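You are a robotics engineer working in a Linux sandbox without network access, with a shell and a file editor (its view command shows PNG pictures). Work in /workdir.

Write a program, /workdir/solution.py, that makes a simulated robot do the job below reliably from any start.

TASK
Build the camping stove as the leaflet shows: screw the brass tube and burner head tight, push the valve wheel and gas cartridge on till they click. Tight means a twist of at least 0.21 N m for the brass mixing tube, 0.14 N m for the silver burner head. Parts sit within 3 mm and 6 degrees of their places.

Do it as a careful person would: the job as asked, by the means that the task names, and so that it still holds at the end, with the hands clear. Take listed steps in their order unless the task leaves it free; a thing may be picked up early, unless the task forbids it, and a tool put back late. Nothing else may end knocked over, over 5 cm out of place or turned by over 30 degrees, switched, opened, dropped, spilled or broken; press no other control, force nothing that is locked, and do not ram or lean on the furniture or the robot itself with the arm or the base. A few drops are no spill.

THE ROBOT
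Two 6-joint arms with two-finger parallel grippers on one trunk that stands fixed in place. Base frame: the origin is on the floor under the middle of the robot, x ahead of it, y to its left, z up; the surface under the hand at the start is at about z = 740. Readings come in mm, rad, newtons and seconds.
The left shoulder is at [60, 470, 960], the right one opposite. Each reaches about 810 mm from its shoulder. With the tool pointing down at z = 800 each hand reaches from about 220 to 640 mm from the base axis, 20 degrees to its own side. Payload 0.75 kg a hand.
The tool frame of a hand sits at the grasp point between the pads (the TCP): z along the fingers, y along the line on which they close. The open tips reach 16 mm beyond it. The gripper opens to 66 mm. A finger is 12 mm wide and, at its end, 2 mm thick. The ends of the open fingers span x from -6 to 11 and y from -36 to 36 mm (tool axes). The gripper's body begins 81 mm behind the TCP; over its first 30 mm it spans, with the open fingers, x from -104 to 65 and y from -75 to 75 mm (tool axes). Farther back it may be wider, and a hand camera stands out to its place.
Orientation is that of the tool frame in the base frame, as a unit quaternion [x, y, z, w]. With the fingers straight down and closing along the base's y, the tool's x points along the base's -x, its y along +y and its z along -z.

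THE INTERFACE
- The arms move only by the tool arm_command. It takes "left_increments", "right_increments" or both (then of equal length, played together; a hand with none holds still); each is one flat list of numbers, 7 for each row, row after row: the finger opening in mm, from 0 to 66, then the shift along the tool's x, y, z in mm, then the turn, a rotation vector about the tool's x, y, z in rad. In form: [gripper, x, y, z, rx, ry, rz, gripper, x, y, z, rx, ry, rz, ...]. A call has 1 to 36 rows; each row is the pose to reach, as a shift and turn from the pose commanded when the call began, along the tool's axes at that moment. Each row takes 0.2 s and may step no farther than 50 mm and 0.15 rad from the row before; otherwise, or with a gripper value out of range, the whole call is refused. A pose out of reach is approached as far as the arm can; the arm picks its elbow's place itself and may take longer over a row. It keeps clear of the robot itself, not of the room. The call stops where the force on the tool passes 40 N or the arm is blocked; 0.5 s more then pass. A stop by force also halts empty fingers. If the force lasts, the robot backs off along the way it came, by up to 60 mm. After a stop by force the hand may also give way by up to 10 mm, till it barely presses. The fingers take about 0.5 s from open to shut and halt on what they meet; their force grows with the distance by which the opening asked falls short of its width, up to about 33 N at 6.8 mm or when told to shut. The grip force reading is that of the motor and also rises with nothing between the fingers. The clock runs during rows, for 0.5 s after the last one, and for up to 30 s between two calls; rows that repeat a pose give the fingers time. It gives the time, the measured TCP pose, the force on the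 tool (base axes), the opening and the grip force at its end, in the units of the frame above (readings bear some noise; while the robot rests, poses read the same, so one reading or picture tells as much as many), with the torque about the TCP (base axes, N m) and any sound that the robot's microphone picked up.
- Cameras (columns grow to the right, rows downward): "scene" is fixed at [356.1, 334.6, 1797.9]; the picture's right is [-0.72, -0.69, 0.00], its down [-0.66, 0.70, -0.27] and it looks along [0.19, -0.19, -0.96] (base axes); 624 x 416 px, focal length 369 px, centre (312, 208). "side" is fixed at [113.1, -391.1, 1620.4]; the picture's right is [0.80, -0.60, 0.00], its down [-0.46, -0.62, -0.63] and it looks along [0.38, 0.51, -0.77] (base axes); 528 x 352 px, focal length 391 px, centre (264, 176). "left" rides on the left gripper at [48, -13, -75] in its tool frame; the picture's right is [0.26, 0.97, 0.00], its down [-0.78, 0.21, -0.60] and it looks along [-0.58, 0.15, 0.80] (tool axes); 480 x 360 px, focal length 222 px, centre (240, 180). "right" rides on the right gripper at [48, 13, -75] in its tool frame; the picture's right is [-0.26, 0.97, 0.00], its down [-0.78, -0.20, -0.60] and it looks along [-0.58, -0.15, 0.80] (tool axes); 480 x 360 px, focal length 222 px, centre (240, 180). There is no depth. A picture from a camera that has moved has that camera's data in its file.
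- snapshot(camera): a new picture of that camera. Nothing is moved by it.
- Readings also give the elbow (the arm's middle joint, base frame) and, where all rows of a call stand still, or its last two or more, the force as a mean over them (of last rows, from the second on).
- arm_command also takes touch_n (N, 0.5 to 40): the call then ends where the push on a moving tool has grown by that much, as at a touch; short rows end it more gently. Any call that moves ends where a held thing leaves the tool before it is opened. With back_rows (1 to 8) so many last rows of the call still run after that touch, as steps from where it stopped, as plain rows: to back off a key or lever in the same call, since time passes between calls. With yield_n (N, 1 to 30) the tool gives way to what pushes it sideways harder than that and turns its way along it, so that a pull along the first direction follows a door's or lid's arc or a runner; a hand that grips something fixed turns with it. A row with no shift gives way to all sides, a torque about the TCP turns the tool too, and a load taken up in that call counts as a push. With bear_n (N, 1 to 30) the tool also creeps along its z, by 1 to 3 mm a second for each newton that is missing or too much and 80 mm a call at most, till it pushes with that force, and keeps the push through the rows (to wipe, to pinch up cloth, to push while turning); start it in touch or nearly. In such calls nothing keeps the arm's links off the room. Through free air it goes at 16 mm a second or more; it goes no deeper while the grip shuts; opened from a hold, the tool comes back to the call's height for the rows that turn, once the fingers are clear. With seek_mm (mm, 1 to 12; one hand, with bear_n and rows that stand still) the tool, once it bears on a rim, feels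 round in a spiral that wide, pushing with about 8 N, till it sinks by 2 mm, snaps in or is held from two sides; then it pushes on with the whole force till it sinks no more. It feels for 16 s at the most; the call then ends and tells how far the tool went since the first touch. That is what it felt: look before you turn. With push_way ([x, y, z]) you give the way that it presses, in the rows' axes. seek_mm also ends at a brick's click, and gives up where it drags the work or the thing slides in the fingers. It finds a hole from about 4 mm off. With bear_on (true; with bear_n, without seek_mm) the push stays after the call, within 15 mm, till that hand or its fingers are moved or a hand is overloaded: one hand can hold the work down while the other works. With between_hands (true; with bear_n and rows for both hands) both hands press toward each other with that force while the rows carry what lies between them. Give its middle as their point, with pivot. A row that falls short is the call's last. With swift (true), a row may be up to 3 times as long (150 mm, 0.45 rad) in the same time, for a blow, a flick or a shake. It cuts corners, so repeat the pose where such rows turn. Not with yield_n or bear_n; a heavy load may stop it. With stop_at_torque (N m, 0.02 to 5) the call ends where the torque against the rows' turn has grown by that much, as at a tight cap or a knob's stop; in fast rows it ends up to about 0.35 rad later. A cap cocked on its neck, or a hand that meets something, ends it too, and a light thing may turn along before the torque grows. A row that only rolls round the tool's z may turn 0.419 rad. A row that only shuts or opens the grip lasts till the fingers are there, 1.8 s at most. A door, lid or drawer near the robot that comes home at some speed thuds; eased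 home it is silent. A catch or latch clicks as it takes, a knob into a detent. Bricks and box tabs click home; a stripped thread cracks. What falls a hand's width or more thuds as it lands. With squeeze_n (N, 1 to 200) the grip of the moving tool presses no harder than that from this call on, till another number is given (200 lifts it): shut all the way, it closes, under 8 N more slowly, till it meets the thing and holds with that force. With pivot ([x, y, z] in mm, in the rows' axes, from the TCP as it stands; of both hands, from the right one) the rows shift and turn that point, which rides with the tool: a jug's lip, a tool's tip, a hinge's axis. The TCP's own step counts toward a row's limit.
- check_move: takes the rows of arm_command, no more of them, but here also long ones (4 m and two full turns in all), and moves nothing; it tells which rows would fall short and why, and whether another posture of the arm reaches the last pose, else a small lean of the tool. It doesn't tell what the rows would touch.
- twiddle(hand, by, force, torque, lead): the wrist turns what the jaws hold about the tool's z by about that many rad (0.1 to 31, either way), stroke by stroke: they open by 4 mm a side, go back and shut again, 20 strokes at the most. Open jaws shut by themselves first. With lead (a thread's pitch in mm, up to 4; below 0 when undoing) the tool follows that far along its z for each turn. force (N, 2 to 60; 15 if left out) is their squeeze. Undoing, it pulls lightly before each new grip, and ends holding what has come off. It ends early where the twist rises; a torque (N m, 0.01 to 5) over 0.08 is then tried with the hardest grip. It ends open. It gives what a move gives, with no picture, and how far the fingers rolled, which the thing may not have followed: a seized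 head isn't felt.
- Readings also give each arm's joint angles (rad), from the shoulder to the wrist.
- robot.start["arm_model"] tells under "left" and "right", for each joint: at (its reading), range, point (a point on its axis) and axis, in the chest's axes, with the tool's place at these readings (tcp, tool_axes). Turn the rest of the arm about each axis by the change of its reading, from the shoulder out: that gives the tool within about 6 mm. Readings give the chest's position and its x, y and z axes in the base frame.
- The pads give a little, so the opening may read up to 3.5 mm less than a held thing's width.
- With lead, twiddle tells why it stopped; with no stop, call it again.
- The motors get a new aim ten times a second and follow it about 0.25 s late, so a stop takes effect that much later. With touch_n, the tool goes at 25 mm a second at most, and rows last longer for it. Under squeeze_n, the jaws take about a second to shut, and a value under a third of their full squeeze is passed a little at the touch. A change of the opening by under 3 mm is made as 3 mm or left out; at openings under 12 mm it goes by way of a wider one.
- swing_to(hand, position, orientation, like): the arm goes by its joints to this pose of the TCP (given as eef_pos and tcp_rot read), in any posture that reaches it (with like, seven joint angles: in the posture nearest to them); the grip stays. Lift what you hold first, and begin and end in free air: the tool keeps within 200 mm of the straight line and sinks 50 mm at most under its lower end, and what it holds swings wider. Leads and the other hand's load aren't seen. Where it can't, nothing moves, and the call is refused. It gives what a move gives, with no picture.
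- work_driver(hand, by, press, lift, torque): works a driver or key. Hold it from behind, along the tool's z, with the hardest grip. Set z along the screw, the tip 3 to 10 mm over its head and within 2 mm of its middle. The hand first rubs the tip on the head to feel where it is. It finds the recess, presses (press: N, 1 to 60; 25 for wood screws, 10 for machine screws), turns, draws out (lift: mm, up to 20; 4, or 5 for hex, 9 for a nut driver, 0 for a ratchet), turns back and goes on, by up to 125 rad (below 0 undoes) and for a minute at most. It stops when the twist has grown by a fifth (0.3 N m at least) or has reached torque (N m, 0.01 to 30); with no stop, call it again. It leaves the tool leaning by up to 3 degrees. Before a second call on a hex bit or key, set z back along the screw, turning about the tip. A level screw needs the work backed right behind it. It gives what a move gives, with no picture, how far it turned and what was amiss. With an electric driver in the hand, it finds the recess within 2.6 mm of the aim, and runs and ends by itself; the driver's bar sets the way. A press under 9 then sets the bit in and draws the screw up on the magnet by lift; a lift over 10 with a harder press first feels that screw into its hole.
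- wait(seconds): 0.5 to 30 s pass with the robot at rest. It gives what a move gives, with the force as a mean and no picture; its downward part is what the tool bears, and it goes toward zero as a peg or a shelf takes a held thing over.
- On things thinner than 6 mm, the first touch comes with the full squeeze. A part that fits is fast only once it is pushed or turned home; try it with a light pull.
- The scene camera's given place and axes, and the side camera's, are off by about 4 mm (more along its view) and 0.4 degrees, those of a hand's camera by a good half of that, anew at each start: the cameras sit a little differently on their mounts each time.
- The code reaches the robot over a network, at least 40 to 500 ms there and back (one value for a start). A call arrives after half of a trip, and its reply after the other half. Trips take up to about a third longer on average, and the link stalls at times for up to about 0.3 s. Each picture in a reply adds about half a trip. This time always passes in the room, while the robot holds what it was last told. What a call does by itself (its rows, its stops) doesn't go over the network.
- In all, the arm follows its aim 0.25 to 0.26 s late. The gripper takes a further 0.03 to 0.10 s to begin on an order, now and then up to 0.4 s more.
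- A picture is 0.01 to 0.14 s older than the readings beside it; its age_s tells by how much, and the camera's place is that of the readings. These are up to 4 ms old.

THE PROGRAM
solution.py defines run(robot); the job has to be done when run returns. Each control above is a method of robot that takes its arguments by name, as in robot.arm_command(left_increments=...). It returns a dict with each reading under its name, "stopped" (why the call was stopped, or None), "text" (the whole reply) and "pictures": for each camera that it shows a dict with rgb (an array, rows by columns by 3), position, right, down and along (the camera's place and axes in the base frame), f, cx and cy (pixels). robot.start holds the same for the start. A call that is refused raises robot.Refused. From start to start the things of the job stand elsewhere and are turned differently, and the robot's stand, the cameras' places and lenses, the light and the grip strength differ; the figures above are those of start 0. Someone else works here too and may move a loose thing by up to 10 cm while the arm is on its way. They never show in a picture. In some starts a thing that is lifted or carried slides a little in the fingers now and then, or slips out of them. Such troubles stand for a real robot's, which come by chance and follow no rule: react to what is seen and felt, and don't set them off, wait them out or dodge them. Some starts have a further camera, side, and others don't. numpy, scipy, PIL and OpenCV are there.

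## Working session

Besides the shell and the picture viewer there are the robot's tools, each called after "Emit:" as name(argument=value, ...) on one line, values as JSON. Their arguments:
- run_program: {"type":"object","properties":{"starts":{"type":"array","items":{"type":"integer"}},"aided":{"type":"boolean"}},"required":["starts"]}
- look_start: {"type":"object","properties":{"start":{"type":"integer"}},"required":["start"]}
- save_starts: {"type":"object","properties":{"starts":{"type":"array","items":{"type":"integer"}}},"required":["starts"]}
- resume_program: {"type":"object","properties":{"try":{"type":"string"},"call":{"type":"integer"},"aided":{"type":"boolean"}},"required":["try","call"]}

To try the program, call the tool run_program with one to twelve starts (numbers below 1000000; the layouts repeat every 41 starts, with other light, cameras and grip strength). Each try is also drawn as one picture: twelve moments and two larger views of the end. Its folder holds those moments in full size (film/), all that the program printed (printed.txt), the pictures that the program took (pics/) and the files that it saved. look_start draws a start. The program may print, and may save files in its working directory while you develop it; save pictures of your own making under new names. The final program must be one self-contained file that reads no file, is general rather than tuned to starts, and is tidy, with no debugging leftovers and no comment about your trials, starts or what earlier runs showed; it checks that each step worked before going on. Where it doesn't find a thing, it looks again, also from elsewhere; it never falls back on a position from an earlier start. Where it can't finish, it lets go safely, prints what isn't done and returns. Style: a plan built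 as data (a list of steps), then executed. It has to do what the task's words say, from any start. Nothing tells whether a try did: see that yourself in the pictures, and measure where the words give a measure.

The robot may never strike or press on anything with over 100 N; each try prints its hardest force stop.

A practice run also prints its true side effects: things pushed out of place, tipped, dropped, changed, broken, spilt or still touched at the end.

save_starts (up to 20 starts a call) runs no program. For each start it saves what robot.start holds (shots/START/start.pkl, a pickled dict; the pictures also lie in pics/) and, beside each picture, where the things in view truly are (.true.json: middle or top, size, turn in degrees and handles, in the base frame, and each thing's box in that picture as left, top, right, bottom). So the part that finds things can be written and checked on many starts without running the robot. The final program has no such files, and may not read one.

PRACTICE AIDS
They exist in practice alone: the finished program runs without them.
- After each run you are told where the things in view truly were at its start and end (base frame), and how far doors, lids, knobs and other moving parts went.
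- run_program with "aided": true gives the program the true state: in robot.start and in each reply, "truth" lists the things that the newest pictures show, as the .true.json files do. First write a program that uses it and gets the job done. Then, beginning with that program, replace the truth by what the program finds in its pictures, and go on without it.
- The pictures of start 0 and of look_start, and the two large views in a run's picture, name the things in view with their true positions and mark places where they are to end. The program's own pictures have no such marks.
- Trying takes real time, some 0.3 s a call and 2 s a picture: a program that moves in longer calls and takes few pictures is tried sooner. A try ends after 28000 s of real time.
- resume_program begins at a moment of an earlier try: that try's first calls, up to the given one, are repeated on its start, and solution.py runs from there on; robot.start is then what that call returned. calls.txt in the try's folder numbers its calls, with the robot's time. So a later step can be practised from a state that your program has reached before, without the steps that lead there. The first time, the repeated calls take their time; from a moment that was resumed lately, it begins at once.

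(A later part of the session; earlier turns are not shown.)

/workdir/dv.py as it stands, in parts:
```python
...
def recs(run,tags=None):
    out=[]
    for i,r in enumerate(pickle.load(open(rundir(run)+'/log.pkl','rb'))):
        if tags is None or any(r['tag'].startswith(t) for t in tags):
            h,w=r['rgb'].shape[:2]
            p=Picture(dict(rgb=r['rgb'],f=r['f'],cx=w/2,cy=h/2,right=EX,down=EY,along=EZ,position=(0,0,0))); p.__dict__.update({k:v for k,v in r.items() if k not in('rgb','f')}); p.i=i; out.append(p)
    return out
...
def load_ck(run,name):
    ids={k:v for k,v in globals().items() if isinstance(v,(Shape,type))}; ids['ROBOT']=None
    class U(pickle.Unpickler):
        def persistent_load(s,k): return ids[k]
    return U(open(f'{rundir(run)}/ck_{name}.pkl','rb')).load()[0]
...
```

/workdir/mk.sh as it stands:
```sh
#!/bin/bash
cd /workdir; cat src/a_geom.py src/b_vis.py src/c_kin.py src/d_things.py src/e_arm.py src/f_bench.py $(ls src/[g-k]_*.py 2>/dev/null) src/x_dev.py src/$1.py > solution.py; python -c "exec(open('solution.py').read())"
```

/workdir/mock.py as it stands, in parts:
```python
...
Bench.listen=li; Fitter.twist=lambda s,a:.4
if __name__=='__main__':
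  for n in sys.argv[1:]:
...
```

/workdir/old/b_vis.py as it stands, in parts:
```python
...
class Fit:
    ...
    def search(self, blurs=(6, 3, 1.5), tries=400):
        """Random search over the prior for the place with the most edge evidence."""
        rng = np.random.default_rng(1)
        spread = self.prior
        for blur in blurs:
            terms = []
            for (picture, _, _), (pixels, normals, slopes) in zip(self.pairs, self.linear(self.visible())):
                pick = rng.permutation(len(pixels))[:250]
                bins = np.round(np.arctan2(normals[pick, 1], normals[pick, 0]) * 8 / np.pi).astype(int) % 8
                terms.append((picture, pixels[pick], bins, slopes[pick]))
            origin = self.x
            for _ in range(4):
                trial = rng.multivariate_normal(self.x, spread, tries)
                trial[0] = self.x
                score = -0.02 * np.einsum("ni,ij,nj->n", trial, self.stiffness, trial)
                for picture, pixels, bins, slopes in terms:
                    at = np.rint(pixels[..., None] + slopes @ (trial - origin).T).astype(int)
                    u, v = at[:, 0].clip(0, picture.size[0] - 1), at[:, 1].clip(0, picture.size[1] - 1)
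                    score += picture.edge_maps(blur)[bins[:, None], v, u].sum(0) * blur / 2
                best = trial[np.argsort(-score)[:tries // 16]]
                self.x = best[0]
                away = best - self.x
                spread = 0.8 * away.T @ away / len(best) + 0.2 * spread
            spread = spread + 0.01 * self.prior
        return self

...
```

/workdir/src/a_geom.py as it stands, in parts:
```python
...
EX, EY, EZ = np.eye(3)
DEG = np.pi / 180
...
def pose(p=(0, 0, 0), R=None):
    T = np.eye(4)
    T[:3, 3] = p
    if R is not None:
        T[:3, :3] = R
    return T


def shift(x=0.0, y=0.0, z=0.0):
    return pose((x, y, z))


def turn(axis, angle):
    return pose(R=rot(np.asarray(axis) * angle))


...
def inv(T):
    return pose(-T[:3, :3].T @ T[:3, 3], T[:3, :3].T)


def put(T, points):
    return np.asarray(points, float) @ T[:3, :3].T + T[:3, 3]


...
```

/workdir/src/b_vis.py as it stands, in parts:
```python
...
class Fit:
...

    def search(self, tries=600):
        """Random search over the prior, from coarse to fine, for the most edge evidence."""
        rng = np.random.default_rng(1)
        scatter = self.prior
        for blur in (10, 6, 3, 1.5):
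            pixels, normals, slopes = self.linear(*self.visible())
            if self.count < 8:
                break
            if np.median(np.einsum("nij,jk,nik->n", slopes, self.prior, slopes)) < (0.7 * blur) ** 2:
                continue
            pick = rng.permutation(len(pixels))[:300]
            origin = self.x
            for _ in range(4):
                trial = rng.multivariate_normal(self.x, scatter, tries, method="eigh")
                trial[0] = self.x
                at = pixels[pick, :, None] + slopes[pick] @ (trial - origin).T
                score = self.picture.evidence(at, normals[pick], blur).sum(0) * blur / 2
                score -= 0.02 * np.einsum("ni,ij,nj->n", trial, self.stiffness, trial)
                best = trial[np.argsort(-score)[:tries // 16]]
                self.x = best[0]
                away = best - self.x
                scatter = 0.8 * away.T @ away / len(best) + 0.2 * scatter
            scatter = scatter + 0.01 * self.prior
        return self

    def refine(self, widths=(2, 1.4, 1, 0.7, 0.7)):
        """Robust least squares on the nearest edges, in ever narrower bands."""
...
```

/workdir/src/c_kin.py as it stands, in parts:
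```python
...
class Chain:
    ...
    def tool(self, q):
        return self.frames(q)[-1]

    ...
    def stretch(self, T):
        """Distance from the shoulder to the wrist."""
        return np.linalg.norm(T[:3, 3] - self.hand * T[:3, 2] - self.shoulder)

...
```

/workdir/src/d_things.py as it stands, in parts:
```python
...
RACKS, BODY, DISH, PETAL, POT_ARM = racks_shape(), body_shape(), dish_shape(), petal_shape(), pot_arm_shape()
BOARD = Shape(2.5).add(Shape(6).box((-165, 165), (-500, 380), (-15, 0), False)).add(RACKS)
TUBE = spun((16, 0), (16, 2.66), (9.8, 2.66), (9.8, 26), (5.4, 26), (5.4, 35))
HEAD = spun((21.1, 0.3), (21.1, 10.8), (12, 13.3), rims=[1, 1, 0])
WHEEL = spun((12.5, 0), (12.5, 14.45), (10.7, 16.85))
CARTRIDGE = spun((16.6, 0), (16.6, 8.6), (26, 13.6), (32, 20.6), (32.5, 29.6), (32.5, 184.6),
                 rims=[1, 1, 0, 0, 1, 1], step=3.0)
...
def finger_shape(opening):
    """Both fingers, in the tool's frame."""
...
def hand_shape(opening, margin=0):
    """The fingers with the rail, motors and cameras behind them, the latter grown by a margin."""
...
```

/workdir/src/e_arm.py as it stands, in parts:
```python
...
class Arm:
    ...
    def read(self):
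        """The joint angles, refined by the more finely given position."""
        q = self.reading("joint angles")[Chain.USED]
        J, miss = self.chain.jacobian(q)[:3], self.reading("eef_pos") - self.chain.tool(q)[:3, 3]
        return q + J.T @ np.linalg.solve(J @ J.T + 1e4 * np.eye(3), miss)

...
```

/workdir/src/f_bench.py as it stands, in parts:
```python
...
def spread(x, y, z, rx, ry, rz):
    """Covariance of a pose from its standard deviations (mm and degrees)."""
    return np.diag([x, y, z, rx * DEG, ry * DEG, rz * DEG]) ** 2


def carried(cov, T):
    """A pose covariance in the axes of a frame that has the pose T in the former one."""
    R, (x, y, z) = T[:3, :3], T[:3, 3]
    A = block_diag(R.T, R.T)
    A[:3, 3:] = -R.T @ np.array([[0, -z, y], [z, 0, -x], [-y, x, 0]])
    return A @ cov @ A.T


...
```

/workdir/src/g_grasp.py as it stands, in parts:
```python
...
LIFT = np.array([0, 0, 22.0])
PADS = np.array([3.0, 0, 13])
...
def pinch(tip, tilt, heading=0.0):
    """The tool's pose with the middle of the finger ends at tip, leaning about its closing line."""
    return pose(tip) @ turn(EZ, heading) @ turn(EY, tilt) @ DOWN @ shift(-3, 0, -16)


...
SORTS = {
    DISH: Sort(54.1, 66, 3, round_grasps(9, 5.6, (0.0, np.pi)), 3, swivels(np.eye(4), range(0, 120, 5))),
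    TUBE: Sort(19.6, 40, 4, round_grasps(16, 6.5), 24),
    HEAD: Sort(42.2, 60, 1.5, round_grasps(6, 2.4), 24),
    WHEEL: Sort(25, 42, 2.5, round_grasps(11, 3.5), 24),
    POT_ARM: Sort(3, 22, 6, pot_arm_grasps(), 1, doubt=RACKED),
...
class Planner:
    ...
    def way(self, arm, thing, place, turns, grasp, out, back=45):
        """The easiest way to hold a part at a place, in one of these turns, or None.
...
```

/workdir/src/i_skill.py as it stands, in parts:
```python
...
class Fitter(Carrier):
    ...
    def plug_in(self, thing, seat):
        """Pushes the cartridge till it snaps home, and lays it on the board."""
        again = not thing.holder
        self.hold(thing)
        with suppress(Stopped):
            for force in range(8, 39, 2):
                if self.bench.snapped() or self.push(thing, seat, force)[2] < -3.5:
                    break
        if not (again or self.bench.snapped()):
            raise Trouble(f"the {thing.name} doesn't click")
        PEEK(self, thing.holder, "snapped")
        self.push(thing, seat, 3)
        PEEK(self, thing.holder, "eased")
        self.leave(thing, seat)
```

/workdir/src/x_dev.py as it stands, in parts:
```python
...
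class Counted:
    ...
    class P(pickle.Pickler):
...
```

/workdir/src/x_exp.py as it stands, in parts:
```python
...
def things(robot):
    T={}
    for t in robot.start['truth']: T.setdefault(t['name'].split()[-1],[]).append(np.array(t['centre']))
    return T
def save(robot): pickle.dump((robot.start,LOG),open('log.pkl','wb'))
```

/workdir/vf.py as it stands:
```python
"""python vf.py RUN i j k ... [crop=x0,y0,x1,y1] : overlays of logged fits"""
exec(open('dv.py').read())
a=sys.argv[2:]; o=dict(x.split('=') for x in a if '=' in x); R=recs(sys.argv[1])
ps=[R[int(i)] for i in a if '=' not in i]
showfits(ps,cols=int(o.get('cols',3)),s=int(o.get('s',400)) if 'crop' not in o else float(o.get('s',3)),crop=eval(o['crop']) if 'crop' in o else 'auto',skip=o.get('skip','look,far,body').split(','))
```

```bash
cd /workdir; cat > t24.py <<'E'
"""refit held things offline with several search strategies"""
exec(open('dv.py').read())
SH={'cartridge':CARTRIDGE,'dish':DISH,'tube':TUBE,'head':HEAD,'wheel':WHEEL,'body':BODY,'board':BOARD}
def shape_of(n): return PETAL if n.startswith('petal') else POT_ARM if n.startswith('pot') else SH.get(n)
def screens(p,without):
    back=inv(p.cam); s=[(finger_shape(round(p.gap)),back@p.tool,1.5),(hand_shape(round(p.ogap)),back@p.otool,1.5)]
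    return s+[(shape_of(n),back@T,-0.15) for n,T in p.things.items() if n not in without and shape_of(n)]
src=open('src/b_vis.py').read()
ns=dict(globals()); exec(src.replace('def search(self, tries=600):','def search(self, tries=600, blurs=(10,6,3,1.5)):').replace('for blur in (10, 6, 3, 1.5):','for blur in blurs:'),ns); F=ns['Fit']
if __name__=='__main__':
  for run in sys.argv[2:]:
    for p in recs(run,[sys.argv[1]]):
        if not any(f[0]=='near' for f in p.fits): continue
        name=p.tag; T=p.things[name]; rest=inv(p.tool)@T
        cov=carried(spread(1.35,0.28,1.35,0.4,2.6,0.4),pose(-PADS)@rest)
        far=carried(spread(4,0.28,4,0.4,7,0.4),pose(-PADS)@rest)
        out=[]
        for c,b in ((cov,(10,6,3,1.5)),(cov,()),(cov,(3,1.5)),(cov,(1.5,)),(far,(10,6,3,1.5)),(far,(3,1.5)),(far,(1.5,))):
            f=F(p,shape_of(name),inv(p.cam)@T,c,screens(p,[name])).search(600,b).refine()
            out.append(f'{f.support:.2f}({f.x[2]:5.1f})')
        print(run[-3:],p.i,*out)
E
export OMP_NUM_THREADS=1; python t24.py cartridge 035_start90 035_start107 035_start89 035_start85 | awk '{k=$1; c[k]++; if(c[k]<=7)print}'
```

```text
t90 193 0.51( -2.5) 0.65(  0.6) 0.52( -2.5) 0.68(  0.9) 0.47(-22.1) 0.48(-13.9) 0.68(  0.9)
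t90 194 0.43( -1.2) 0.58( -0.3) 0.58( -0.4) 0.58( -0.3) 0.43(-17.1) 0.55(-11.9) 0.58( -0.5)
t90 195 0.41( -0.7) 0.18( -0.1) 0.44( -2.1) 0.43( -2.1) 0.37(-11.4) 0.43(  5.9) 0.43(  5.9)
t90 196 0.53( -2.5) 0.49(  0.8) 0.51(  3.0) 0.52(  1.3) 0.38(-38.6) 0.51(  6.3) 0.52(  6.7)
t90 197 0.51(  4.9) 0.42(  0.5) 0.46(  2.3) 0.45(  1.0) 0.39( -9.4) 0.55(  8.0) 0.51(  9.4)
t90 198 0.53(  2.3) 0.54(  1.6) 0.53(  2.3) 0.54(  1.6) 0.44(-12.2) 0.59(  6.4) 0.59(  6.4)
t90 199 0.52( -0.8) 0.54(  1.5) 0.52( -0.8) 0.53(  0.3) 0.52( -0.8) 0.52( -0.8) 0.59(  4.4)
107 129 0.59( -2.6) 0.73(  1.1) 0.74(  1.1) 0.73(  1.1) 0.48(-17.1) 0.51( -9.1) 0.59( -4.4)
107 130 0.48( -3.0) 0.61( -0.3) 0.61( -0.3) 0.62( -0.3) 0.43(-18.3) 0.57( -5.5) 0.56( -4.8)
t89 134 0.71( -2.2) 0.71( -2.2) 0.71( -2.2) 0.71( -2.2) 0.63(-17.5) 0.63(-17.5) 0.71( -2.4)
t89 135 0.71( -0.5) 0.71( -0.5) 0.72( -0.5) 0.72( -0.5) 0.71( -0.5) 0.60(-14.7) 0.72( -0.5)
t89 136 0.71(  0.5) 0.72(  0.5) 0.71(  0.5) 0.71(  0.5) 0.61(-14.7) 0.71(  0.5) 0.71(  0.5)
t89 137 0.71(  0.1) 0.71(  0.1) 0.71(  0.1) 0.71(  0.1) 0.63(-15.0) 0.63(-15.0) 0.71(  0.1)
t89 138 0.71(  0.1) 0.71(  0.1) 0.71(  0.1) 0.71(  0.1) 0.71(  0.1) 0.71(  0.1) 0.71(  0.1)
t89 139 0.72(  0.8) 0.44(  1.3) 0.72(  0.8) 0.72(  0.8) 0.73(  0.8) 0.64(-14.4) 0.58( -7.0)
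t89 140 0.55( -4.5) 0.37(  0.6) 0.55( -4.5) 0.59( -1.3) 0.51( -8.0) 0.57(  2.3) 0.63(  1.5)
t85 139 0.65( -0.8) 0.65( -0.8) 0.65( -0.8) 0.65( -0.8) 0.36(-32.9) 0.59(-16.2) 0.59(-16.1)
t85 140 0.65(  0.2) 0.65(  0.2) 0.66(  0.2) 0.65(  0.2) 0.65(  0.2) 0.53(-13.1) 0.65(  0.2)
t85 141 0.62( -0.1) 0.64(  0.1) 0.62( -0.0) 0.62( -0.0) 0.62( -0.1) 0.53( -8.6) 0.52(-13.4)
t85 142 0.62( -0.0) 0.63( -0.0) 0.62( -0.0) 0.63( -0.0) 0.62( -0.0) 0.51( -6.7) 0.51( -9.5)
t85 143 0.62(  0.2) 0.62(  0.2) 0.62(  0.2) 0.62(  0.2) 0.40(-28.6) 0.57(-15.1) 0.56( -6.3)
t85 144 0.62( -0.2) 0.62( -0.3) 0.62( -0.3) 0.63( -0.2) 0.37(-28.6) 0.58(-15.4) 0.52( -8.9)
t85 145 0.69(  0.5) 0.56( -0.4) 0.70(  0.5) 0.69(  0.5) 0.62(-14.9) 0.62(-14.9) 0.60( -4.9)
```

```bash
cd /workdir; tail -qn1 runs/035_start*/notes.txt | cut -c1-150; for s in 86 87; do echo == $s; awk '/STEP dish/{f=1} f' runs/035_start$s/notes.txt | grep -v "r look\|l look\|- board" | head -40 | cut -c1-150; done
```

```text
real 3265.123502727005 cpu 182.584557284 {'calls': 2962.446933551997, 'pics': 105.2671185220097} calls 910 pics 170
real 3673.995646935 cpu 119.921809739 {'calls': 3453.247046798999, 'pics': 82.0839161770491} calls 887 pics 136
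real 3328.2265106809973 cpu 204.236666531 {'calls': 2992.1520042380907, 'pics': 115.29804805999811} calls 885 pics 156
real 4071.1234416629995 cpu 192.452211164 {'calls': 3710.8324500609924, 'pics': 155.515421333017} calls 998 pics 180
real 3545.3699508240024 cpu 171.639612041 {'calls': 3260.486734893031, 'pics': 96.29381548898891} calls 938 pics 158
real 839.6086146050002 cpu 69.76373249 {'calls': 702.9724590039914, 'pics': 50.0536038249993} calls 236 pics 82
real 576.3683491699994 cpu 59.988955928 {'calls': 457.10533046599085, 'pics': 43.887194082984934} calls 139 pics 52
real 3358.454962983 cpu 171.981144707 {'calls': 3079.984913972934, 'pics': 85.78377398303928} calls 930 pics 150
real 4081.4332714459997 cpu 198.838189773 {'calls': 3732.5615171910904, 'pics': 136.75533138194805} calls 1054 pics 207
real 4130.5231352690025 cpu 153.309232946 {'calls': 3800.1603623529154, 'pics': 162.29732934600906} calls 977 pics 186
real 3756.9092518889993 cpu 169.600815552 {'calls': 3478.5047813429883, 'pics': 92.46278492598503} calls 1030 pics 153
real 4791.564552810996 cpu 227.58266138 {'calls': 4419.808182223987, 'pics': 124.67251519802448} calls 1276 pics 194
== 86
[269] STEP dish
[273] spots dish [ -18.  -450.     1.4] [ -16.   -454.      1.35]
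[273] spots tube [148.  -16.    1.4] [148.   -22.     1.28]
[273] spots head [ -62.   -200.      1.02]
[273] spots wheel [ -74.   -456.      0.95] [-146.   -144.      0.95] [ -76.   -450.      0.89] [  -4.   -414.      0.69]
[273] spots dish [ -18.  -450.     1.4] [ -16.   -454.      1.35]
  r dish n1053 sup0.59 z1.1 [0.47 0.28 0.18 0.13 0.08 0.04] #35
  r dish n1032 sup0.49 z0.9 [ 0.5  -0.19  0.18  0.08 -0.05  0.01] #35
  r dish n1053 sup0.59 z1.9 [ 0.49  0.24  0.18  0.13  0.08 -4.95] #35
  r dish n1053 sup0.59 z1.9 [0.44 0.32 0.18 0.13 0.09 5.03] #35
  r dish n1052 sup0.59 z9.8 [ -1.03 -13.05   0.21   0.13   0.1   10.02] #35
[294] relay 1.09 direct inf
  r dish n1006 sup0.64 z6.6 [0.52 5.29 1.09 0.06 0.12 0.13] #36
  r dish n946 sup0.65 z0.9 [-0.58 -0.25  0.15  0.03  0.03 -0.1 ] #37
  r dish n906 sup0.64 z0.9 [-0.06 -0.31  0.19 -0.02 -0.02 -0.02] #38
[320] pick right dish gap 52.7 off [-0.03  0.37 -0.51  0.09 -0.07  0.13]
[322] lifted 20.01 52.7
  r near n875 sup0.67 z4.1 [ 0.1  -1.15 -0.64  0.07 -0.42  0.1 ] #39
  r far n875 sup0.67 z4.1 [ 0.1  -1.15 -0.64  0.07 -0.42  0.1 ] #39
[332] set down dish [ 9.97  1.06 14.16  0.01 -0.04  0.  ]
[337] direct 0.57 stretch 531.45 tilt 10.0
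  l dish n1042 sup0.28 z5.0 [ 9.98 -4.21 -0.03 -0.28 -0.06 -1.23] #40
[360] TROUBLE the dish isn't where it was
CHECKPOINT dish+ call 125
[360] STEP dish
[372] spots dish [-122.   -128.      0.62]
[372] spots tube [148.  -16.    1.4] [148.   -22.     1.28]
[372] spots head [ -62.   -200.      0.99] [-130.   -166.      0.29]
[372] spots wheel
[372] spots dish [-122.   -128.      0.62]
  r dish n1143 sup0.34 z1.6 [-0.82  1.81  0.12  0.02  0.05 -1.58] #43
  r dish n1153 sup0.36 z3.5 [ 1.85 -3.55 -0.05 -0.06  0.13  5.77] #43
  r dish n1143 sup0.35 z3.3 [ 1.04 -2.27 -0.02 -0.05  0.04  8.77] #43
  r dish n1145 sup0.27 z2.9 [-1.87 -2.8   0.03  0.03  0.08  5.01] #43
  r dish n1153 sup0.33 z11.5 [-5.34 11.38  0.05 -0.13  0.04 22.84] #43
[399] spots dish [-122.   -128.      0.62]
[399] spots tube [148.  -16.    1.4] [148.   -22.     1.28]
[399] spots head [ -62.   -200.      0.97] [-130.   -166.      0.31]
[399] spots wheel [  84.   -260.      0.25]
[399] spots dish [-122.   -128.      0.62]
== 87
[297] STEP dish
[300] spots dish [  -6.   -486.      0.92] [  -6.   -480.      0.78]
[300] spots tube [-118.   -112.      1.72] [-118.   -118.      1.37] [  78.   -268.      0.29] [  82.   -200.      0.26]
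[300] spots head [ -62.   -162.      1.95] [ -60.   -166.      1.86]
[300] spots wheel [  26.   -226.      1.98] [  26.   -228.      1.93] [250.   480.     0.73] [ -42.   -464.      0.58]
[300] spots dish [  -6.   -486.      0.92] [  -6.   -480.      0.78]
  r dish n1117 sup0.42 z1.9 [-0.07  1.66  0.32  0.13 -0.14 -0.14] #34
  r dish n1120 sup0.42 z2.1 [-1.57 -0.65  0.29  0.12 -0.1   3.96] #34
  r dish n1117 sup0.42 z2.5 [ 0.06  1.66  0.31  0.13 -0.15 -5.09] #34
  r dish n1117 sup0.42 z3.8 [ -2.06  -0.25   0.29   0.12  -0.17 -10.04] #34
  r dish n1124 sup0.33 z15.6 [  0.4  -20.8    0.04   0.17  -0.02 -16.42] #34
[314] relay 2.04 direct inf
  r dish n982 sup0.33 z2.2 [-0.28 -1.65  0.01  0.03 -0.35 -0.68] #35
[323] TROUBLE the dish isn't where it was
CHECKPOINT dish+ call 101
[323] STEP dish
[332] spots dish [  -6.   -484.      0.92] [  -4.   -480.      0.77] [260.   480.     0.24]
[332] spots tube [-118.   -112.      1.72] [-118.   -118.      1.34] [  78.   -268.      0.28] [  82.   -200.      0.26]
[332] spots head [ -62.   -162.      1.94] [ -60.   -166.      1.85]
[332] spots wheel [  26.   -226.      2.02] [  26.   -226.      1.97] [248.   480.     0.76] [ -38.   -462.      0.57]
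[332] spots dish [  -6.   -484.      0.92] [  -4.   -480.      0.77] [260.   480.     0.24]
  r dish n1119 sup0.42 z1.5 [-0.94 -0.23  0.24  0.14 -0.16 -0.25] #38
  r dish n1122 sup0.42 z2.2 [-0.99 -0.14  0.2   0.13 -0.19 -4.93] #38
  r dish n1122 sup0.43 z1.6 [-0.66 -0.15  0.16  0.09 -0.11  3.84] #38
  r dish n1119 sup0.43 z3.6 [ -0.76   0.     0.19   0.08  -0.14 -10.84] #38
  r dish n1128 sup0.33 z17.0 [  0.96 -22.84   0.16   0.14  -0.05 -16.19] #38
[345] relay 2.03 direct inf
  r dish n982 sup0.33 z2.2 [-0.65 -1.27 -0.06  0.07 -0.4  -0.79] #39
[354] TROUBLE the dish isn't where it was
CHECKPOINT dish++ call 110
[354] STEP dish
[363] spots dish [  -8.   -486.      0.92] [  -6.   -480.      0.78]
[363] spots tube [-118.   -112.      1.72] [-118.   -118.      1.35] [  78.   -268.      0.29] [  82.   -200.      0.25]
[363] spots head [ -62.   -162.      1.92] [ -60.   -166.      1.83]
[363] spots wheel [  26.   -226.      1.99] [  26.   -226.      1.93] [260.   480.     0.59] [ -36.   -460.      0.55]
[363] spots dish [  -8.   -486.      0.92] [  -6.   -480.      0.78]
  r dish n1129 sup0.44 z1.7 [-0.69  1.68  0.14  0.12 -0.15 -0.34] #42
  r dish n1129 sup0.44 z2.4 [-0.55  1.74  0.14  0.11 -0.16 -5.33] #42
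  r dish n1132 sup0.44 z2.2 [-2.26 -0.64  0.08  0.09 -0.07  3.87] #42
  r dish n1130 sup0.42 z3.5 [-2.45 -0.07  0.15  0.08 -0.12 -9.27] #42
```

```bash
cd /workdir; python vf.py 035_start87 34 35 crop=60,0,420,300 s=2.2 cols=2 skip=look; python - <<'E'
from PIL import Image
import pickle
R=pickle.load(open('/workdir/runs/035_start87/log.pkl','rb'))
a=Image.open('/workdir/v/a.png'); 
b=[Image.fromarray(R[i]['rgb']).crop((60,0,420,300)).resize((792,660),Image.LANCZOS) for i in (34,35)]
o=Image.new('RGB',(1584,a.size[1]+660)); o.paste(a,(0,0)); o.paste(b[0],(0,a.size[1])); o.paste(b[1],(792,a.size[1])); o.resize((1200,int(o.size[1]*1200/1584))).save('/workdir/v/a.png')
E
```

```text
(no output)
```

View /workdir/v/a.png

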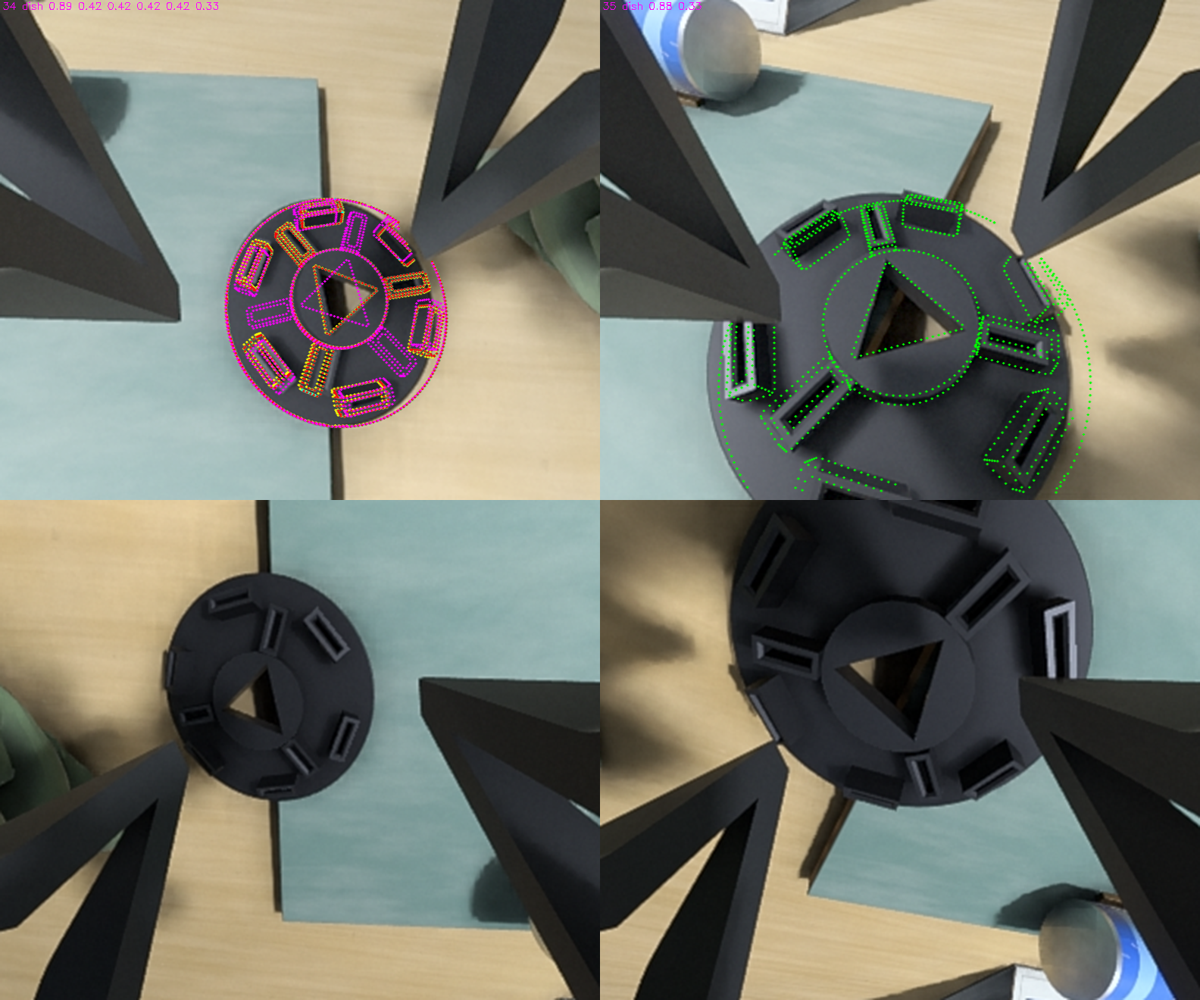

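```bash
cd /workdir; for d in runs/029* runs/03[0-5]*; do [ -f $d/notes.txt ] && grep -h "TROUBLE" $d/notes.txt | sed -E 's/^\[[0-9]+\] TROUBLE //; s/\(the readings.*//; s/stopped in row [0-9]+ \(.* hand\)://; s/(petal|pot arm) [0-9]/\1/' | cut -c1-70 | sort -u | sed "s|^|$(basename $d | sed 's/_start/:/') |"; done | awk '{k=$1; $1=""; a[$0]=a[$0]" "k} END{for(x in a) print x" =>"a[x]}' | sort; grep -h "spots dish" runs/035_start87/notes.txt | head -3; grep -h "spots wheel" runs/035_start86/notes.txt | head -3; python - <<'E'
import json,glob
for s in (5,4):
  d=json.load(open(glob.glob(f'/workdir/shots/{s}/pics/*scene*.true.json')[0]))
  for t in d['things'] if 'things' in d else d[list(d)[0]]:
    if any(k in t['name'] for k in ('dish','wheel','board','tube','head')): print(s,t['name'],t.get('centre'),t.get('tilt'))
E
```

```text
 dish the dish isn't where it was => 029:17
 head the head isn't on its thread => 029:20
 head the head isn't where it was => 029:34
 no hand can bring the petal to its place => 035:121
 no hand can bring the pot arm to its place => 030:8
 petal the fingers shut to 4 mm on the petal 3 => 029:22
 petal the fingers shut to 5 mm on the petal 1 => 029:34
 petal the fingers shut to 5 mm on the petal 3 => 029:18 029:20
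 petal the petal 2 isn't where it was => 029:17
 petal the petal 3 isn't where it was => 029:17
 petal the petal 4 isn't where it was => 029:17
 petal the petal 5 isn't where it was => 029:17
 petal the petal 6 isn't where it was => 029:17
 pot arm the pot arm 1 isn't where it was => 029:17 029:20
 the cartridge doesn't click => 032:44 035:85 035:89 035:90 035:92
 the cartridge doesn't go into its seat => 035:84 035:94
 the cartridge doesn't sit right => 035:107 035:94
 the dish isn't to be found => 035:86
 the dish isn't where it was => 035:107 035:86 035:87 035:91
 the dish slipped out of the right hand => 035:121 035:84
 the fingers shut to 30 mm on the tube => 032:42
 the head isn't where it was => 032:53 035:94
 the left hand doesn't get to where it should => 030:17 030:20 030:8 035:121
 the left hand was stopped: out of reach => 032:49
 the left hand was stopped: the held thing left the tool; the commande => 032:49 035:90 035:91
 the petal doesn't go into its seat => 030:17
 the petal doesn't sit right => 035:91
 the pot arm doesn't sit right => 035:89 035:91
 the right hand doesn't get to where it should => 030:0 030:20 030:8 035:85
 the right hand was stopped: the force on the tool passed its limit at => 032:42 035:107 035:83
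 the tube isn't to be found => 032:42
 the wheel isn't where it was => 035:83
 there is no free way for the left hand => 031:8 032:51 032:80
 tube the fingers shut to 30 mm on the tube => 029:22
[19] spots dish [  -4.   -484.      0.92] [  -6.   -478.      0.78] [260.   480.     0.31]
[300] spots dish [  -6.   -486.      0.92] [  -6.   -480.      0.78]
[300] spots dish [  -6.   -486.      0.92] [  -6.   -480.      0.78]
[17] spots wheel [ -76.   -454.      0.98] [ -76.   -444.      0.92] [188.   480.     0.91] [-150.   -146.      0.89]
[273] spots wheel [ -74.   -456.      0.95] [-146.   -144.      0.95] [ -76.   -450.      0.89] [  -4.   -414.      0.69]
[372] spots wheel
5 black slotted dish [553.0, -305.0, 762.0] 13
5 brass mixing tube [438.0, 83.0, 772.0] 0
5 silver burner head [496.0, 34.0, 762.0] 0
5 black valve wheel [585.0, -26.0, 763.0] 0
5 stove board [558.0, 140.0, 753.0] 0
4 black slotted dish [539.0, -312.0, 763.0] 0
4 brass mixing tube [708.0, 136.0, 772.0] 0
4 silver burner head [491.0, -47.0, 762.0] 0
4 black valve wheel [406.0, 7.0, 763.0] 0
4 stove board [558.0, 90.0, 753.0] 0
```

```bash
cd /workdir; python - <<'E'
import json,glob
for s in range(40):
  T={}
  for f in glob.glob(f'/workdir/shots/{s}/pics/*.true.json'):
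    d=json.load(open(f))
    for t in d['things'] if 'things' in d else d[list(d)[0]]: T[t['name']]=t
  b=T['stove board']['centre']; b=[b[0],b[1]+60]
  o=[]
  for k in ('dish','tube','head','wheel'):
    t=[v for n,v in T.items() if k in n]
    if t: t=t[0]; c=t['centre']; o.append(f"{k[0]}({c[0]-b[0]:4.0f},{c[1]-b[1]:4.0f})"+(f" TILT{t['tilt']} z{c[2]:.0f}" if t.get('tilt') else '')+(f" foot{t['foot_top_z'][0]}" if abs(t['foot_top_z'][0]-755)>1.5 else ''))
  print(s,b,*o)
print(sorted(T))
E
```

```text
0 [558.0, 150.0] d( -31,-409) t( -39,-252) h( -20,-172) w(-148,-288)
1 [558.0, 200.0] d(-104,-447) t(-158,-240) h( -42,-291) w(  18,-231)
2 [508.0, 150.0] d(-121,-410) t(-147,-125) h( -37,-230) w(  49,-283)
3 [508.0, 100.0] d(   7,-439) t(  98, -30) h(  11,-245) w(-116, -97)
4 [558.0, 150.0] d( -19,-462) t( 150, -14) h( -67,-197) w(-152,-143)
5 [558.0, 200.0] d(  -5,-505) TILT13 z762 foot734.0 t(-120,-117) h( -62,-166) w(  27,-226)
6 [558.0, 200.0] d( -37,-429) t(  -6,-288) h( 101, -32) w(-116, -16)
7 [458.0, 50.0] d(  27,-457) t(  16,-180) h(  -6,-250) w(-134, -38)
8 [508.0, 0.0] d( -32,-485) t(-131,  -6) h(-100, -83) w(  12,-167)
9 [558.0, 100.0] d( -38,-460) t(  26,-253) h(-147,-297) w(-110, -76)
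10 [458.0, 0.0] d(  50,-430) t(-141,-346) h( -10,-222) w( -62,-317)
11 [508.0, 100.0] d( -11,-491) t(  38,-183) h(-154,-216) w(-100, -59)
12 [458.0, 200.0] d(-130,-384) t( -64,-173) h(-157,-219) w(  12,-297)
13 [558.0, 200.0] d( -13,-423) t( -59,-192) h(  33,-159) w( -13,-277)
14 [508.0, 100.0] d(-114,-421) t(-135,-132) h(-154,-289) w( -21,-230)
15 [408.0, 150.0] d(  23,-426) t( -56,-300) h( -89, -82) w(  23,-220)
16 [458.0, 0.0] d(-112,-445) t( -52,-257) h(-144, -84) w(-154,-326)
17 [458.0, 150.0] d( -30,-476) t(  17,-232) h(-135, -49) w(-112,-135)
18 [408.0, 100.0] d( -30,-462) t(-134,  -5) h( -20,-201) w( -97, -67)
19 [458.0, 0.0] d(-134,-411) t(-107,-112) h( -89,-290) w( -19,-256)
20 [408.0, 50.0] d( -93,-382) t( -86, -70) h( -71,-254) w(-126,-211)
21 [558.0, 150.0] d(  30,-448) t( 110, -46) h(  -4,-320) w( -34,-190)
22 [408.0, 100.0] d(  25,-495) t( -94,-285) h( -93, -10) w(  20,-178)
23 [558.0, 200.0] d(  47,-482) t(-160,-130) h( -67,-272) w( -52,-219)
24 [508.0, 150.0] d( -13,-453) t(-153,-314) h(-114,  -3) w(-108, -95)
25 [408.0, 0.0] d( -10,-405) t(  34,-258) h(-107, -18) w( -51,-254)
26 [458.0, 200.0] d(  48,-451) t(-155,-260) h(  32,-192) w(-124,-329)
27 [458.0, 0.0] d(  29,-473) t(-134,-265) h(-152, -91) w( -28,-206)
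28 [458.0, 100.0] d(  40,-457) t(-160, -98) h(-102, -29) w(  30,-298)
29 [458.0, 200.0] d( -42,-429) t(  41,-241) h(-108,-158) w( -56,-227)
30 [458.0, 50.0] d(  -3,-493) t(   2,-190) h(  88, -23) w( -50,-269)
31 [458.0, 50.0] d(-108,-428) t( -44,-267) h( -64,-189) w(-100,-125)
32 [508.0, 150.0] d( -94,-446) t(  17,-242) h( -69,-172) w(-135,-106)
33 [458.0, 100.0] d(  16,-427) t(-104,-309) h(-156, -58) w( 129, -97)
34 [458.0, 150.0] d(-106,-430) t(  24,-281) h(-108, -37) w(  45,-152)
35 [458.0, 150.0] d(   2,-416) t(  -4,-194) h(  97, -95) w( -93,-212)
36 [558.0, 200.0] d( -79,-478) t(  46,-261) h(  37,-184) w(-103,-258)
37 [408.0, 150.0] d(  29,-466) t(  93, -70) h(-135, -21) w( -16,-329)
38 [458.0, 150.0] d( -77,-472) t(-160,-292) h(-133,-216) w(-103,-162)
39 [558.0, 50.0] d( -60,-427) t(-131,-303) h(-102, -85) w(  43,-290)
['black slotted dish', 'black valve wheel', 'blue gas cartridge', 'brass mixing tube', 'gold wind petal', 'orange stove body', 'silver burner head', 'steel pot arm', 'stove board']
```

```bash
cd /workdir; awk '/STEP cartridge/{f=1} f' runs/035_start83/notes.txt | grep -v "r look\|l look\|- board" | head -24 | cut -c1-190; grep -h -A1 "STEP cartridge" /dev/null; for d in runs/032* runs/035*; do echo $(basename $d) $(awk '/STEP cartridge/{f=1} f' $d/notes.txt | grep -m1 direct) $(grep -c "passed its limit" $d/notes.txt); done; cat src/c_kin.py | sed -n 1,78p | grep -n "def stretch" -A8; cat t22.py | head -30
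```

```text
[2044] STEP cartridge
[2054] spots cartridge [  96.  -292.     0.8] [ 130.   -188.      0.62] [  94.   -236.      0.56] [ 142.   -290.      0.45]
  r cartridge n250 sup0.83 z1.7 [-0.99  1.05 -0.33 -0.56 -0.69 -0.  ] #152
  r cartridge n250 sup0.83 z2.9 [-1.31  1.06  3.15 -0.49 -5.59 -0.  ] #152
  r cartridge n261 sup0.59 z1.9 [ 1.73  1.49 -0.71 -0.01  0.05 -0.  ] #152
  r cartridge n248 sup0.55 z3.6 [ 3.5   0.85  1.64 -0.46 -6.6  -0.  ] #152
  r cartridge n250 sup0.83 z1.6 [-0.82  1.05 -0.21 -0.55 -0.68 -0.  ] #152
[2066] direct 5.71 stretch 525.68 tilt 60.0
  r cartridge n267 sup0.71 z1.0 [-0.5  -0.1   0.29  0.2  -0.43  0.  ] #153
  r cartridge n259 sup0.78 z0.4 [ 0.23 -0.16 -0.19 -0.02 -0.17  0.  ] #154
  r cartridge n242 sup0.80 z0.2 [ 0.03 -0.13  0.06  0.04 -0.07 -0.  ] #155
[2096] pick right cartridge gap 65.0 off [ 0.13 -1.02 -0.59 -0.35 -0.35  0.42]
  !! call 850 arm_command t=2098.4 ['stopped in row 6 (right hand): the force on the tool passed its limit at 40 N (the readings are from after the stop); the commanded pose is now the measu
[2098] TROUBLE the right hand was stopped: stopped in row 6 (right hand): the force on the tool passed its limit at 40 N (the readings are from after the stop); the commanded pose is now the
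  !! call 852 arm_command t=2101.4 ['stopped in row 5 (right hand): the force on the tool passed its limit at 40 N (the readings are from after the stop); the commanded pose is now the measu
CHECKPOINT cartridge+ call 852
[2101] STEP cartridge
[2101] direct 0.33 stretch 525.06 tilt 59.65
  !! call 853 arm_command t=2104.9 ['stopped in row 3 (right hand): the force on the tool passed its limit at 40 N (the readings are from after the stop); the commanded pose is now the measu
[2105] TROUBLE the right hand was stopped: stopped in row 3 (right hand): the force on the tool passed its limit at 40 N (the readings are from after the stop); the commanded pose is now the
  !! call 855 arm_command t=2108.8 ['stopped in row 10 (right hand): the force on the tool passed its limit at 40 N (the readings are from after the stop); the commanded pose is now the meas
CHECKPOINT cartridge++ call 855
[2109] STEP cartridge
[2109] direct 1.54 stretch 580.24 tilt 59.65
032_start42 [1946] direct 6.45 stretch 522.29 tilt 60.0 10
032_start43 [1806] direct 3.24 stretch 480.55 tilt 60.0 0
032_start44 [1572] direct 1.24 stretch 522.79 tilt 105.0 5
032_start48 [1833] direct 0.4 stretch 442.9 tilt 75.0 0
032_start49 0
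032_start50 [1781] direct 3.02 stretch 494.72 tilt 75.0 0
032_start51 0
032_start53 [1442] direct 2.51 stretch 496.01 tilt 60.0 0
032_start56 [1534] direct 0.47 stretch 476.65 tilt 75.0 0
032_start58 0
032_start66 [1746] direct 0.05 stretch 412.58 tilt 90.0 0
032_start80 0
035_start107 [1851] direct 0.05 stretch 413.88 tilt 90.0 2
035_start121 0
035_start83 [2066] direct 5.71 stretch 525.68 tilt 60.0 36
035_start84 [2031] direct 2.49 stretch 488.52 tilt 60.0 0
035_start85 [1813] direct 1.23 stretch 488.35 tilt 75.0 0
035_start86 0
035_start87 0
035_start89 [1908] direct 0.4 stretch 443.98 tilt 75.0 0
035_start90 [2162] direct 0.4 stretch 453.1 tilt 90.0 0
035_start91 0
035_start92 [2122] direct 0.18 stretch 474.56 tilt 90.0 1
035_start94 [1648] direct 1.58 stretch 510.14 tilt 60.0 0
50:    def stretch(self, T):
51-        """Distance from the shoulder to the wrist."""
52-        return np.linalg.norm(T[:3, 3] - self.hand * T[:3, 2] - self.shoulder)
53-
54-    def elbow_room(self, q):
55-        """How far the wrist keeps from the robot's trunk (mm)."""
56-        x, y, z = self.frames(q)[4][:3, 3] - self.shoulder
57-        return min(np.hypot(x, y) - 200, max(x - 120, z - 80))
58-
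"""route feasibility of planned postures: python t22.py x,y ..."""
exec(open('t19.py').read().split("if __name__")[0])
RT=[]
def NOTE(*a):
    if a[0]=='route': RT.append(a[1:])
def tryroute(B,arm,q,tag):
    t0=time.time()
    try: w=B.route(arm,q); arm.q=q; return ('' if len(RT)==0 else str(RT.pop())) if time.time()-t0<3 else f'[{tag} slow]'
    except Trouble: arm.q=q; return f'[NOWAY {tag} q{q} room {arm.chain.elbow_room(q):.0f} clr {B.clearance(arm,q):.0f}]'
for a in sys.argv[1:]:
    B,P,T=setup(*eval(a)); out=[]
    for st in PLAN:
        t=T[st.part]; S=Seat(T[st.bearer],*st.seat); s=''
        if SORTS[t.shape].flat or t.shape is CARTRIDGE:
            takes=P.takes(t); sets=P.options(t,S.T,S.out)
            for w in sets.values(): w.cost+=2.5*(SORTS[t.shape].flat and blind(w.grasp))
            c,first,w=P.direct(takes,sets); ws=None
            if takes and sets and SORTS[t.shape].flat and c>3+sum(min(w.cost for w in ws.values()) for ws in(takes,sets)):
                r,f,m=P.meeting(t,takes,sets)
                if r+1<c: ws=m; c=r; first=f; w=[w for w in sets.values() if w.arm is ws[1].arm and w.grasp is ws[1].grasp][0]
            if not w: out.append('--'); t.lay(S.bearer,FIRM,S.T); continue
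            s=(d(first)+'>' if ws or t.shape is CARTRIDGE else '')+d(w)+f':{c:.1f}'
            arm=first.arm; B.other(arm).q=B.other(arm).parking; arm.opening=SORTS[t.shape].opening
            s+=tryroute(B,arm,arm.solve(first.T@first.grasp@shift(z=-45),first.q),'pick')
            arm.q=arm.solve(pose(way_out(t))@first.T@first.grasp,first.q); t.bearer,t.rest,arm.held=arm,inv(first.grasp),t; arm.opening=SORTS[t.shape].width
            if ws:
                s+=tryroute(B,arm,ws[0].q,'give'); o=ws[1].arm; o.opening=SORTS[t.shape].opening; q=o.solve(ws[1].T@ws[1].grasp@shift(z=-45),ws[1].q)
                s+=tryroute(B,o,q,'take') if q is not None else '[take None]'
                o.q=ws[1].q; arm.held=None; t.bearer,t.rest,o.held=o,inv(ws[1].grasp),t; q=arm.solve(arm.tool()@shift(z=-45),arm.q); arm.q=arm.q if q is None else q
                s+=tryroute(B,arm,arm.parking,'park'); arm=o; arm.opening=SORTS[t.shape].width
```

```bash
cd /workdir; cat t19.py | head -20; cat > t25.py <<'E'
exec(open('dv.py').read())
for run in ('035_start83','032_start42','032_start43','032_start50','035_start84','032_start53','035_start94'):
    try: W=load_ck(run,'cartridge')
    except Exception as e: print(run,e); continue
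    arm=W.bench.right
    ps=[p for p in recs(run,['cartridge']) if any(f[0]=='cartridge' for f in p.fits)]
    p=ps[3]; t=p.things['cartridge']; g=inv(t)@p.tool
    print(run,'board',arm.board[:2,3],'stretch',arm.chain.stretch(arm.chain.tool(p.q)),'along',p.tool[:3,2],'grasp z',put(g,PADS)[2])
    if run=='035_start83':
        t=W.things['cartridge']; P=W.planner
        for z in (100,120,140,160,172):
          for tilt in (15,30,45,60):
            o=[]
            for beyond in (14,9,5,3):
                G=shift(z=z) @ turn(EY, np.pi / 2 -tilt*DEG) @ shift(z=-beyond) @ pinch((0, 0, 0), 0)
                G2=shift(z=z) @ turn(EY, np.pi / 2 +tilt*DEG) @ shift(z=-beyond) @ pinch((0, 0, 0), 0)
                ws=[w for w in (P.way(arm,t,t.T,SORTS[CARTRIDGE].turns,X,LIFT) for X in (G,G2)) if w]
                w=min(ws,key=lambda w:w.cost,default=None)
                o.append('--' if not w else f'{arm.chain.stretch(arm.chain.tool(w.q)):.0f}/{w.cost:.1f}')
            print(z,tilt,o)
E
python t25.py
```

```text
"""plates' planning per boss position: python t19.py x,y ..."""
exec(open('dv.py').read())
def NOTE(*a): pass
class Rob:
    def __init__(s,n): s.start=pickle.load(open(f'shots/{n}/start.pkl','rb'))
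def setup(x,y):
    B=Bench(Rob(0)); T0=shift(x,y,755)
    if x>490: T0=T0@shift(165,-500)@turn(EZ,5.15*DEG)@shift(-165,500)
    B.shift_board(T0); T=B.things
    for a in B.arms: a.q=a.parking
    for k,X in enumerate(PETAL_RACKS): T[f'petal {k+1}'].rest=X
    for k,X in enumerate(ARM_RACKS): T[f'pot arm {k+1}'].rest=X
    return B,Planner(B),T
def seen(w):
    foot=put(inv(w.grasp),[(-8,0,0),(8,0,0)])-[48,0,-75]; return (np.abs(foot[:,0]/foot[:,2]+.17)<.22).any()
def d(w):
    t=w.arm.tool(w.q); return f'{w.arm.side[0]}{np.degrees(np.arccos(-t[2,2])):.0f}/{w.arm.chain.stretch(w.arm.chain.tool(w.q)):.0f}{"" if seen(w) else "B"}'
if __name__=='__main__':
  for a in sys.argv[1:]:
    B,P,T=setup(*eval(a)); t0=time.time(); out=[]
035_start83 board [504.11 185.47] stretch 577.0084440947136 along [ 0.43  0.49 -0.76] grasp z 126.3738151576048
100 15 ['--', '--', '--', '--']
100 30 ['--', '--', '--', '590/3.5']
100 45 ['--', '--', '--', '--']
100 60 ['--', '--', '--', '--']
120 15 ['--', '--', '--', '--']
120 30 ['--', '--', '583/3.3', '581/2.1']
120 45 ['--', '--', '582/4.2', '581/2.9']
120 60 ['--', '--', '--', '--']
140 15 ['--', '--', '588/3.0', '587/2.4']
140 30 ['--', '--', '574/2.7', '573/1.6']
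140 45 ['--', '--', '575/3.6', '574/2.5']
140 60 ['--', '--', '--', '--']
160 15 ['--', '--', '578/1.5', '577/1.3']
160 30 ['--', '--', '567/1.3', '566/1.2']
160 45 ['--', '--', '569/3.3', '568/2.2']
160 60 ['--', '--', '--', '--']
172 15 ['578/3.6', '575/1.3', '547/1.0', '546/1.0']
172 30 ['568/3.6', '565/1.3', '563/1.2', '561/1.1']
172 45 ['571/3.6', '568/2.0', '546/1.7', '545/1.6']
172 60 ['--', '--', '--', '--']
032_start42 board [504.54 198.63] stretch 569.4505131171939 along [ 0.43  0.5  -0.75] grasp z 129.22470979146922
032_start43 board [467.66 133.12] stretch 568.3424591846294 along [ 0.3   0.49 -0.82] grasp z 100.40064134652346
032_start50 board [499.86  85.73] stretch 580.5269528077627 along [ 0.33  0.27 -0.91] grasp z 102.40840188990839
035_start84 board [469.91 146.08] stretch 567.8916012957592 along [ 0.3   0.49 -0.82] grasp z 101.48732190381375
032_start53 board [453.9  194.43] stretch 568.6028639030144 along [ 0.15  0.49 -0.86] grasp z 121.79656649289576
035_start94 board [459.13 198.75] stretch 553.7037927038762 along [ 0.29  0.49 -0.82] grasp z 99.18405110816023
```

```bash
cd /workdir; cat > t26.py <<'E'
exec(open('dv.py').read())
import re
for d in sorted(glob.glob('runs/032*')+glob.glob('runs/035*')):
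    F=[]
    for l in open(d+'/notes.txt'):
        if 'toward' in l:
            F.append(np.linalg.norm(np.array(re.findall(r'\[([^\]]*)\]',l)[-1].split(),float)))
    cks=sorted(glob.glob(d+'/ck_*.pkl'),key=lambda f:__import__('os').path.getmtime(f))
    name='cartridge' if glob.glob(d+'/ck_cartridge.pkl') else 'dish'
    try: W=load_ck(d[5:],name); lag=[a.lag[:3,1]*1e3 for a in W.bench.arms]
    except Exception as e: lag=e
    print(d[5:],int(d.split('start')[1])%41,len(F),np.percentile(F,[50,90,100]) if F else '',*lag)
E
python t26.py; grep -m1 "call 850" runs/035_start83/notes.txt | cut -c150-700
```

```text
032_start42 1 48 [ 8.23 22.19 31.7 ] [ 2.42 11.78  5.99] [-0.37 12.11  5.04]
032_start43 2 64 [10.46 18.11 30.28] [ 2.85 15.58  4.47] [1.28 8.39 2.62]
032_start44 3 67 [15.13 21.28 27.99] [ 2.55 13.42  6.48] [1.   9.38 3.99]
032_start48 7 51 [12.22 21.87 28.43] [ 2.56 18.6   6.46] [ 2.18 10.28  2.54]
032_start49 8 22 [ 8.47 19.26 23.23] [ 2.07 12.43  1.95] [2.38 8.17 3.04]
032_start50 9 48 [10.59 23.51 31.28] [ 1.94 16.26  4.5 ] [0.91 7.97 3.56]
032_start51 10 22 [11.   20.97 22.17] [ 1.76 12.9   4.25] [ 2.22  4.42 -0.35]
032_start53 12 48 [ 5.1  23.71 28.57] [ 2.01 16.99  5.06] [0.27 9.97 4.08]
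032_start56 15 45 [ 7.81 16.99 31.7 ] [ 1.66 12.89  5.56] [ 0.67 12.55  3.84]
032_start58 17 29 [ 8.56 23.74 27.86] [ 2.56 10.57  5.29] [ 1.95 12.2   2.99]
032_start66 25 50 [11.54 24.57 32.39] [ 2.32 17.5   6.97] [2.11 9.35 4.46]
032_start80 39 24 [12.06 20.62 21.  ] [3.05 9.15 0.92] [2.35 9.07 0.17]
035_start107 25 57 [ 8.78 19.26 25.59] [ 2.88 13.66  5.37] [ 1.32 15.05  3.4 ]
035_start121 39 37 [ 7.06 20.65 23.32] [ 2.36 12.91  1.86] [ 2.56 13.74  4.5 ]
035_start83 1 71 [ 9.38 23.72 27.67] [ 3.12 14.06  7.93] [ 3.02 12.32  6.49]
035_start84 2 84 [11.08 19.19 25.  ] [ 2.73 13.21  5.  ] [ 1.13 14.22  4.17]
035_start85 3 79 [12.2  23.67 36.99] [ 2.33 14.25  3.63] [ 2.49 14.51  5.4 ]
035_start86 4 0  [ 2.17 12.47  3.76] [2.8  7.55 6.02]
035_start87 5 0  [ 2.46 13.44  5.14] [ 2.52 12.32  2.78]
035_start89 7 75 [11.14 17.27 27.94] [ 2.44 14.85  5.77] [ 2.99 16.31  4.3 ]
035_start90 8 60 [11.41 18.25 25.09] [ 1.39 17.32  2.91] [ 3.81 11.95  5.64]
035_start91 9 46 [ 8.76 23.59 29.76] [ 2.21 11.4   4.86] [ 3.11 14.    5.75]
035_start92 10 76 [12.57 22.54 28.75] [ 2.29 14.21  3.13] [ 2.31 12.77  7.2 ]
035_start94 12 175 [17.67 23.88 31.39] [ 2.61 14.55  3.4 ] [ 2.5  14.62  6.24]
top); the commanded pose is now the measured one']
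```

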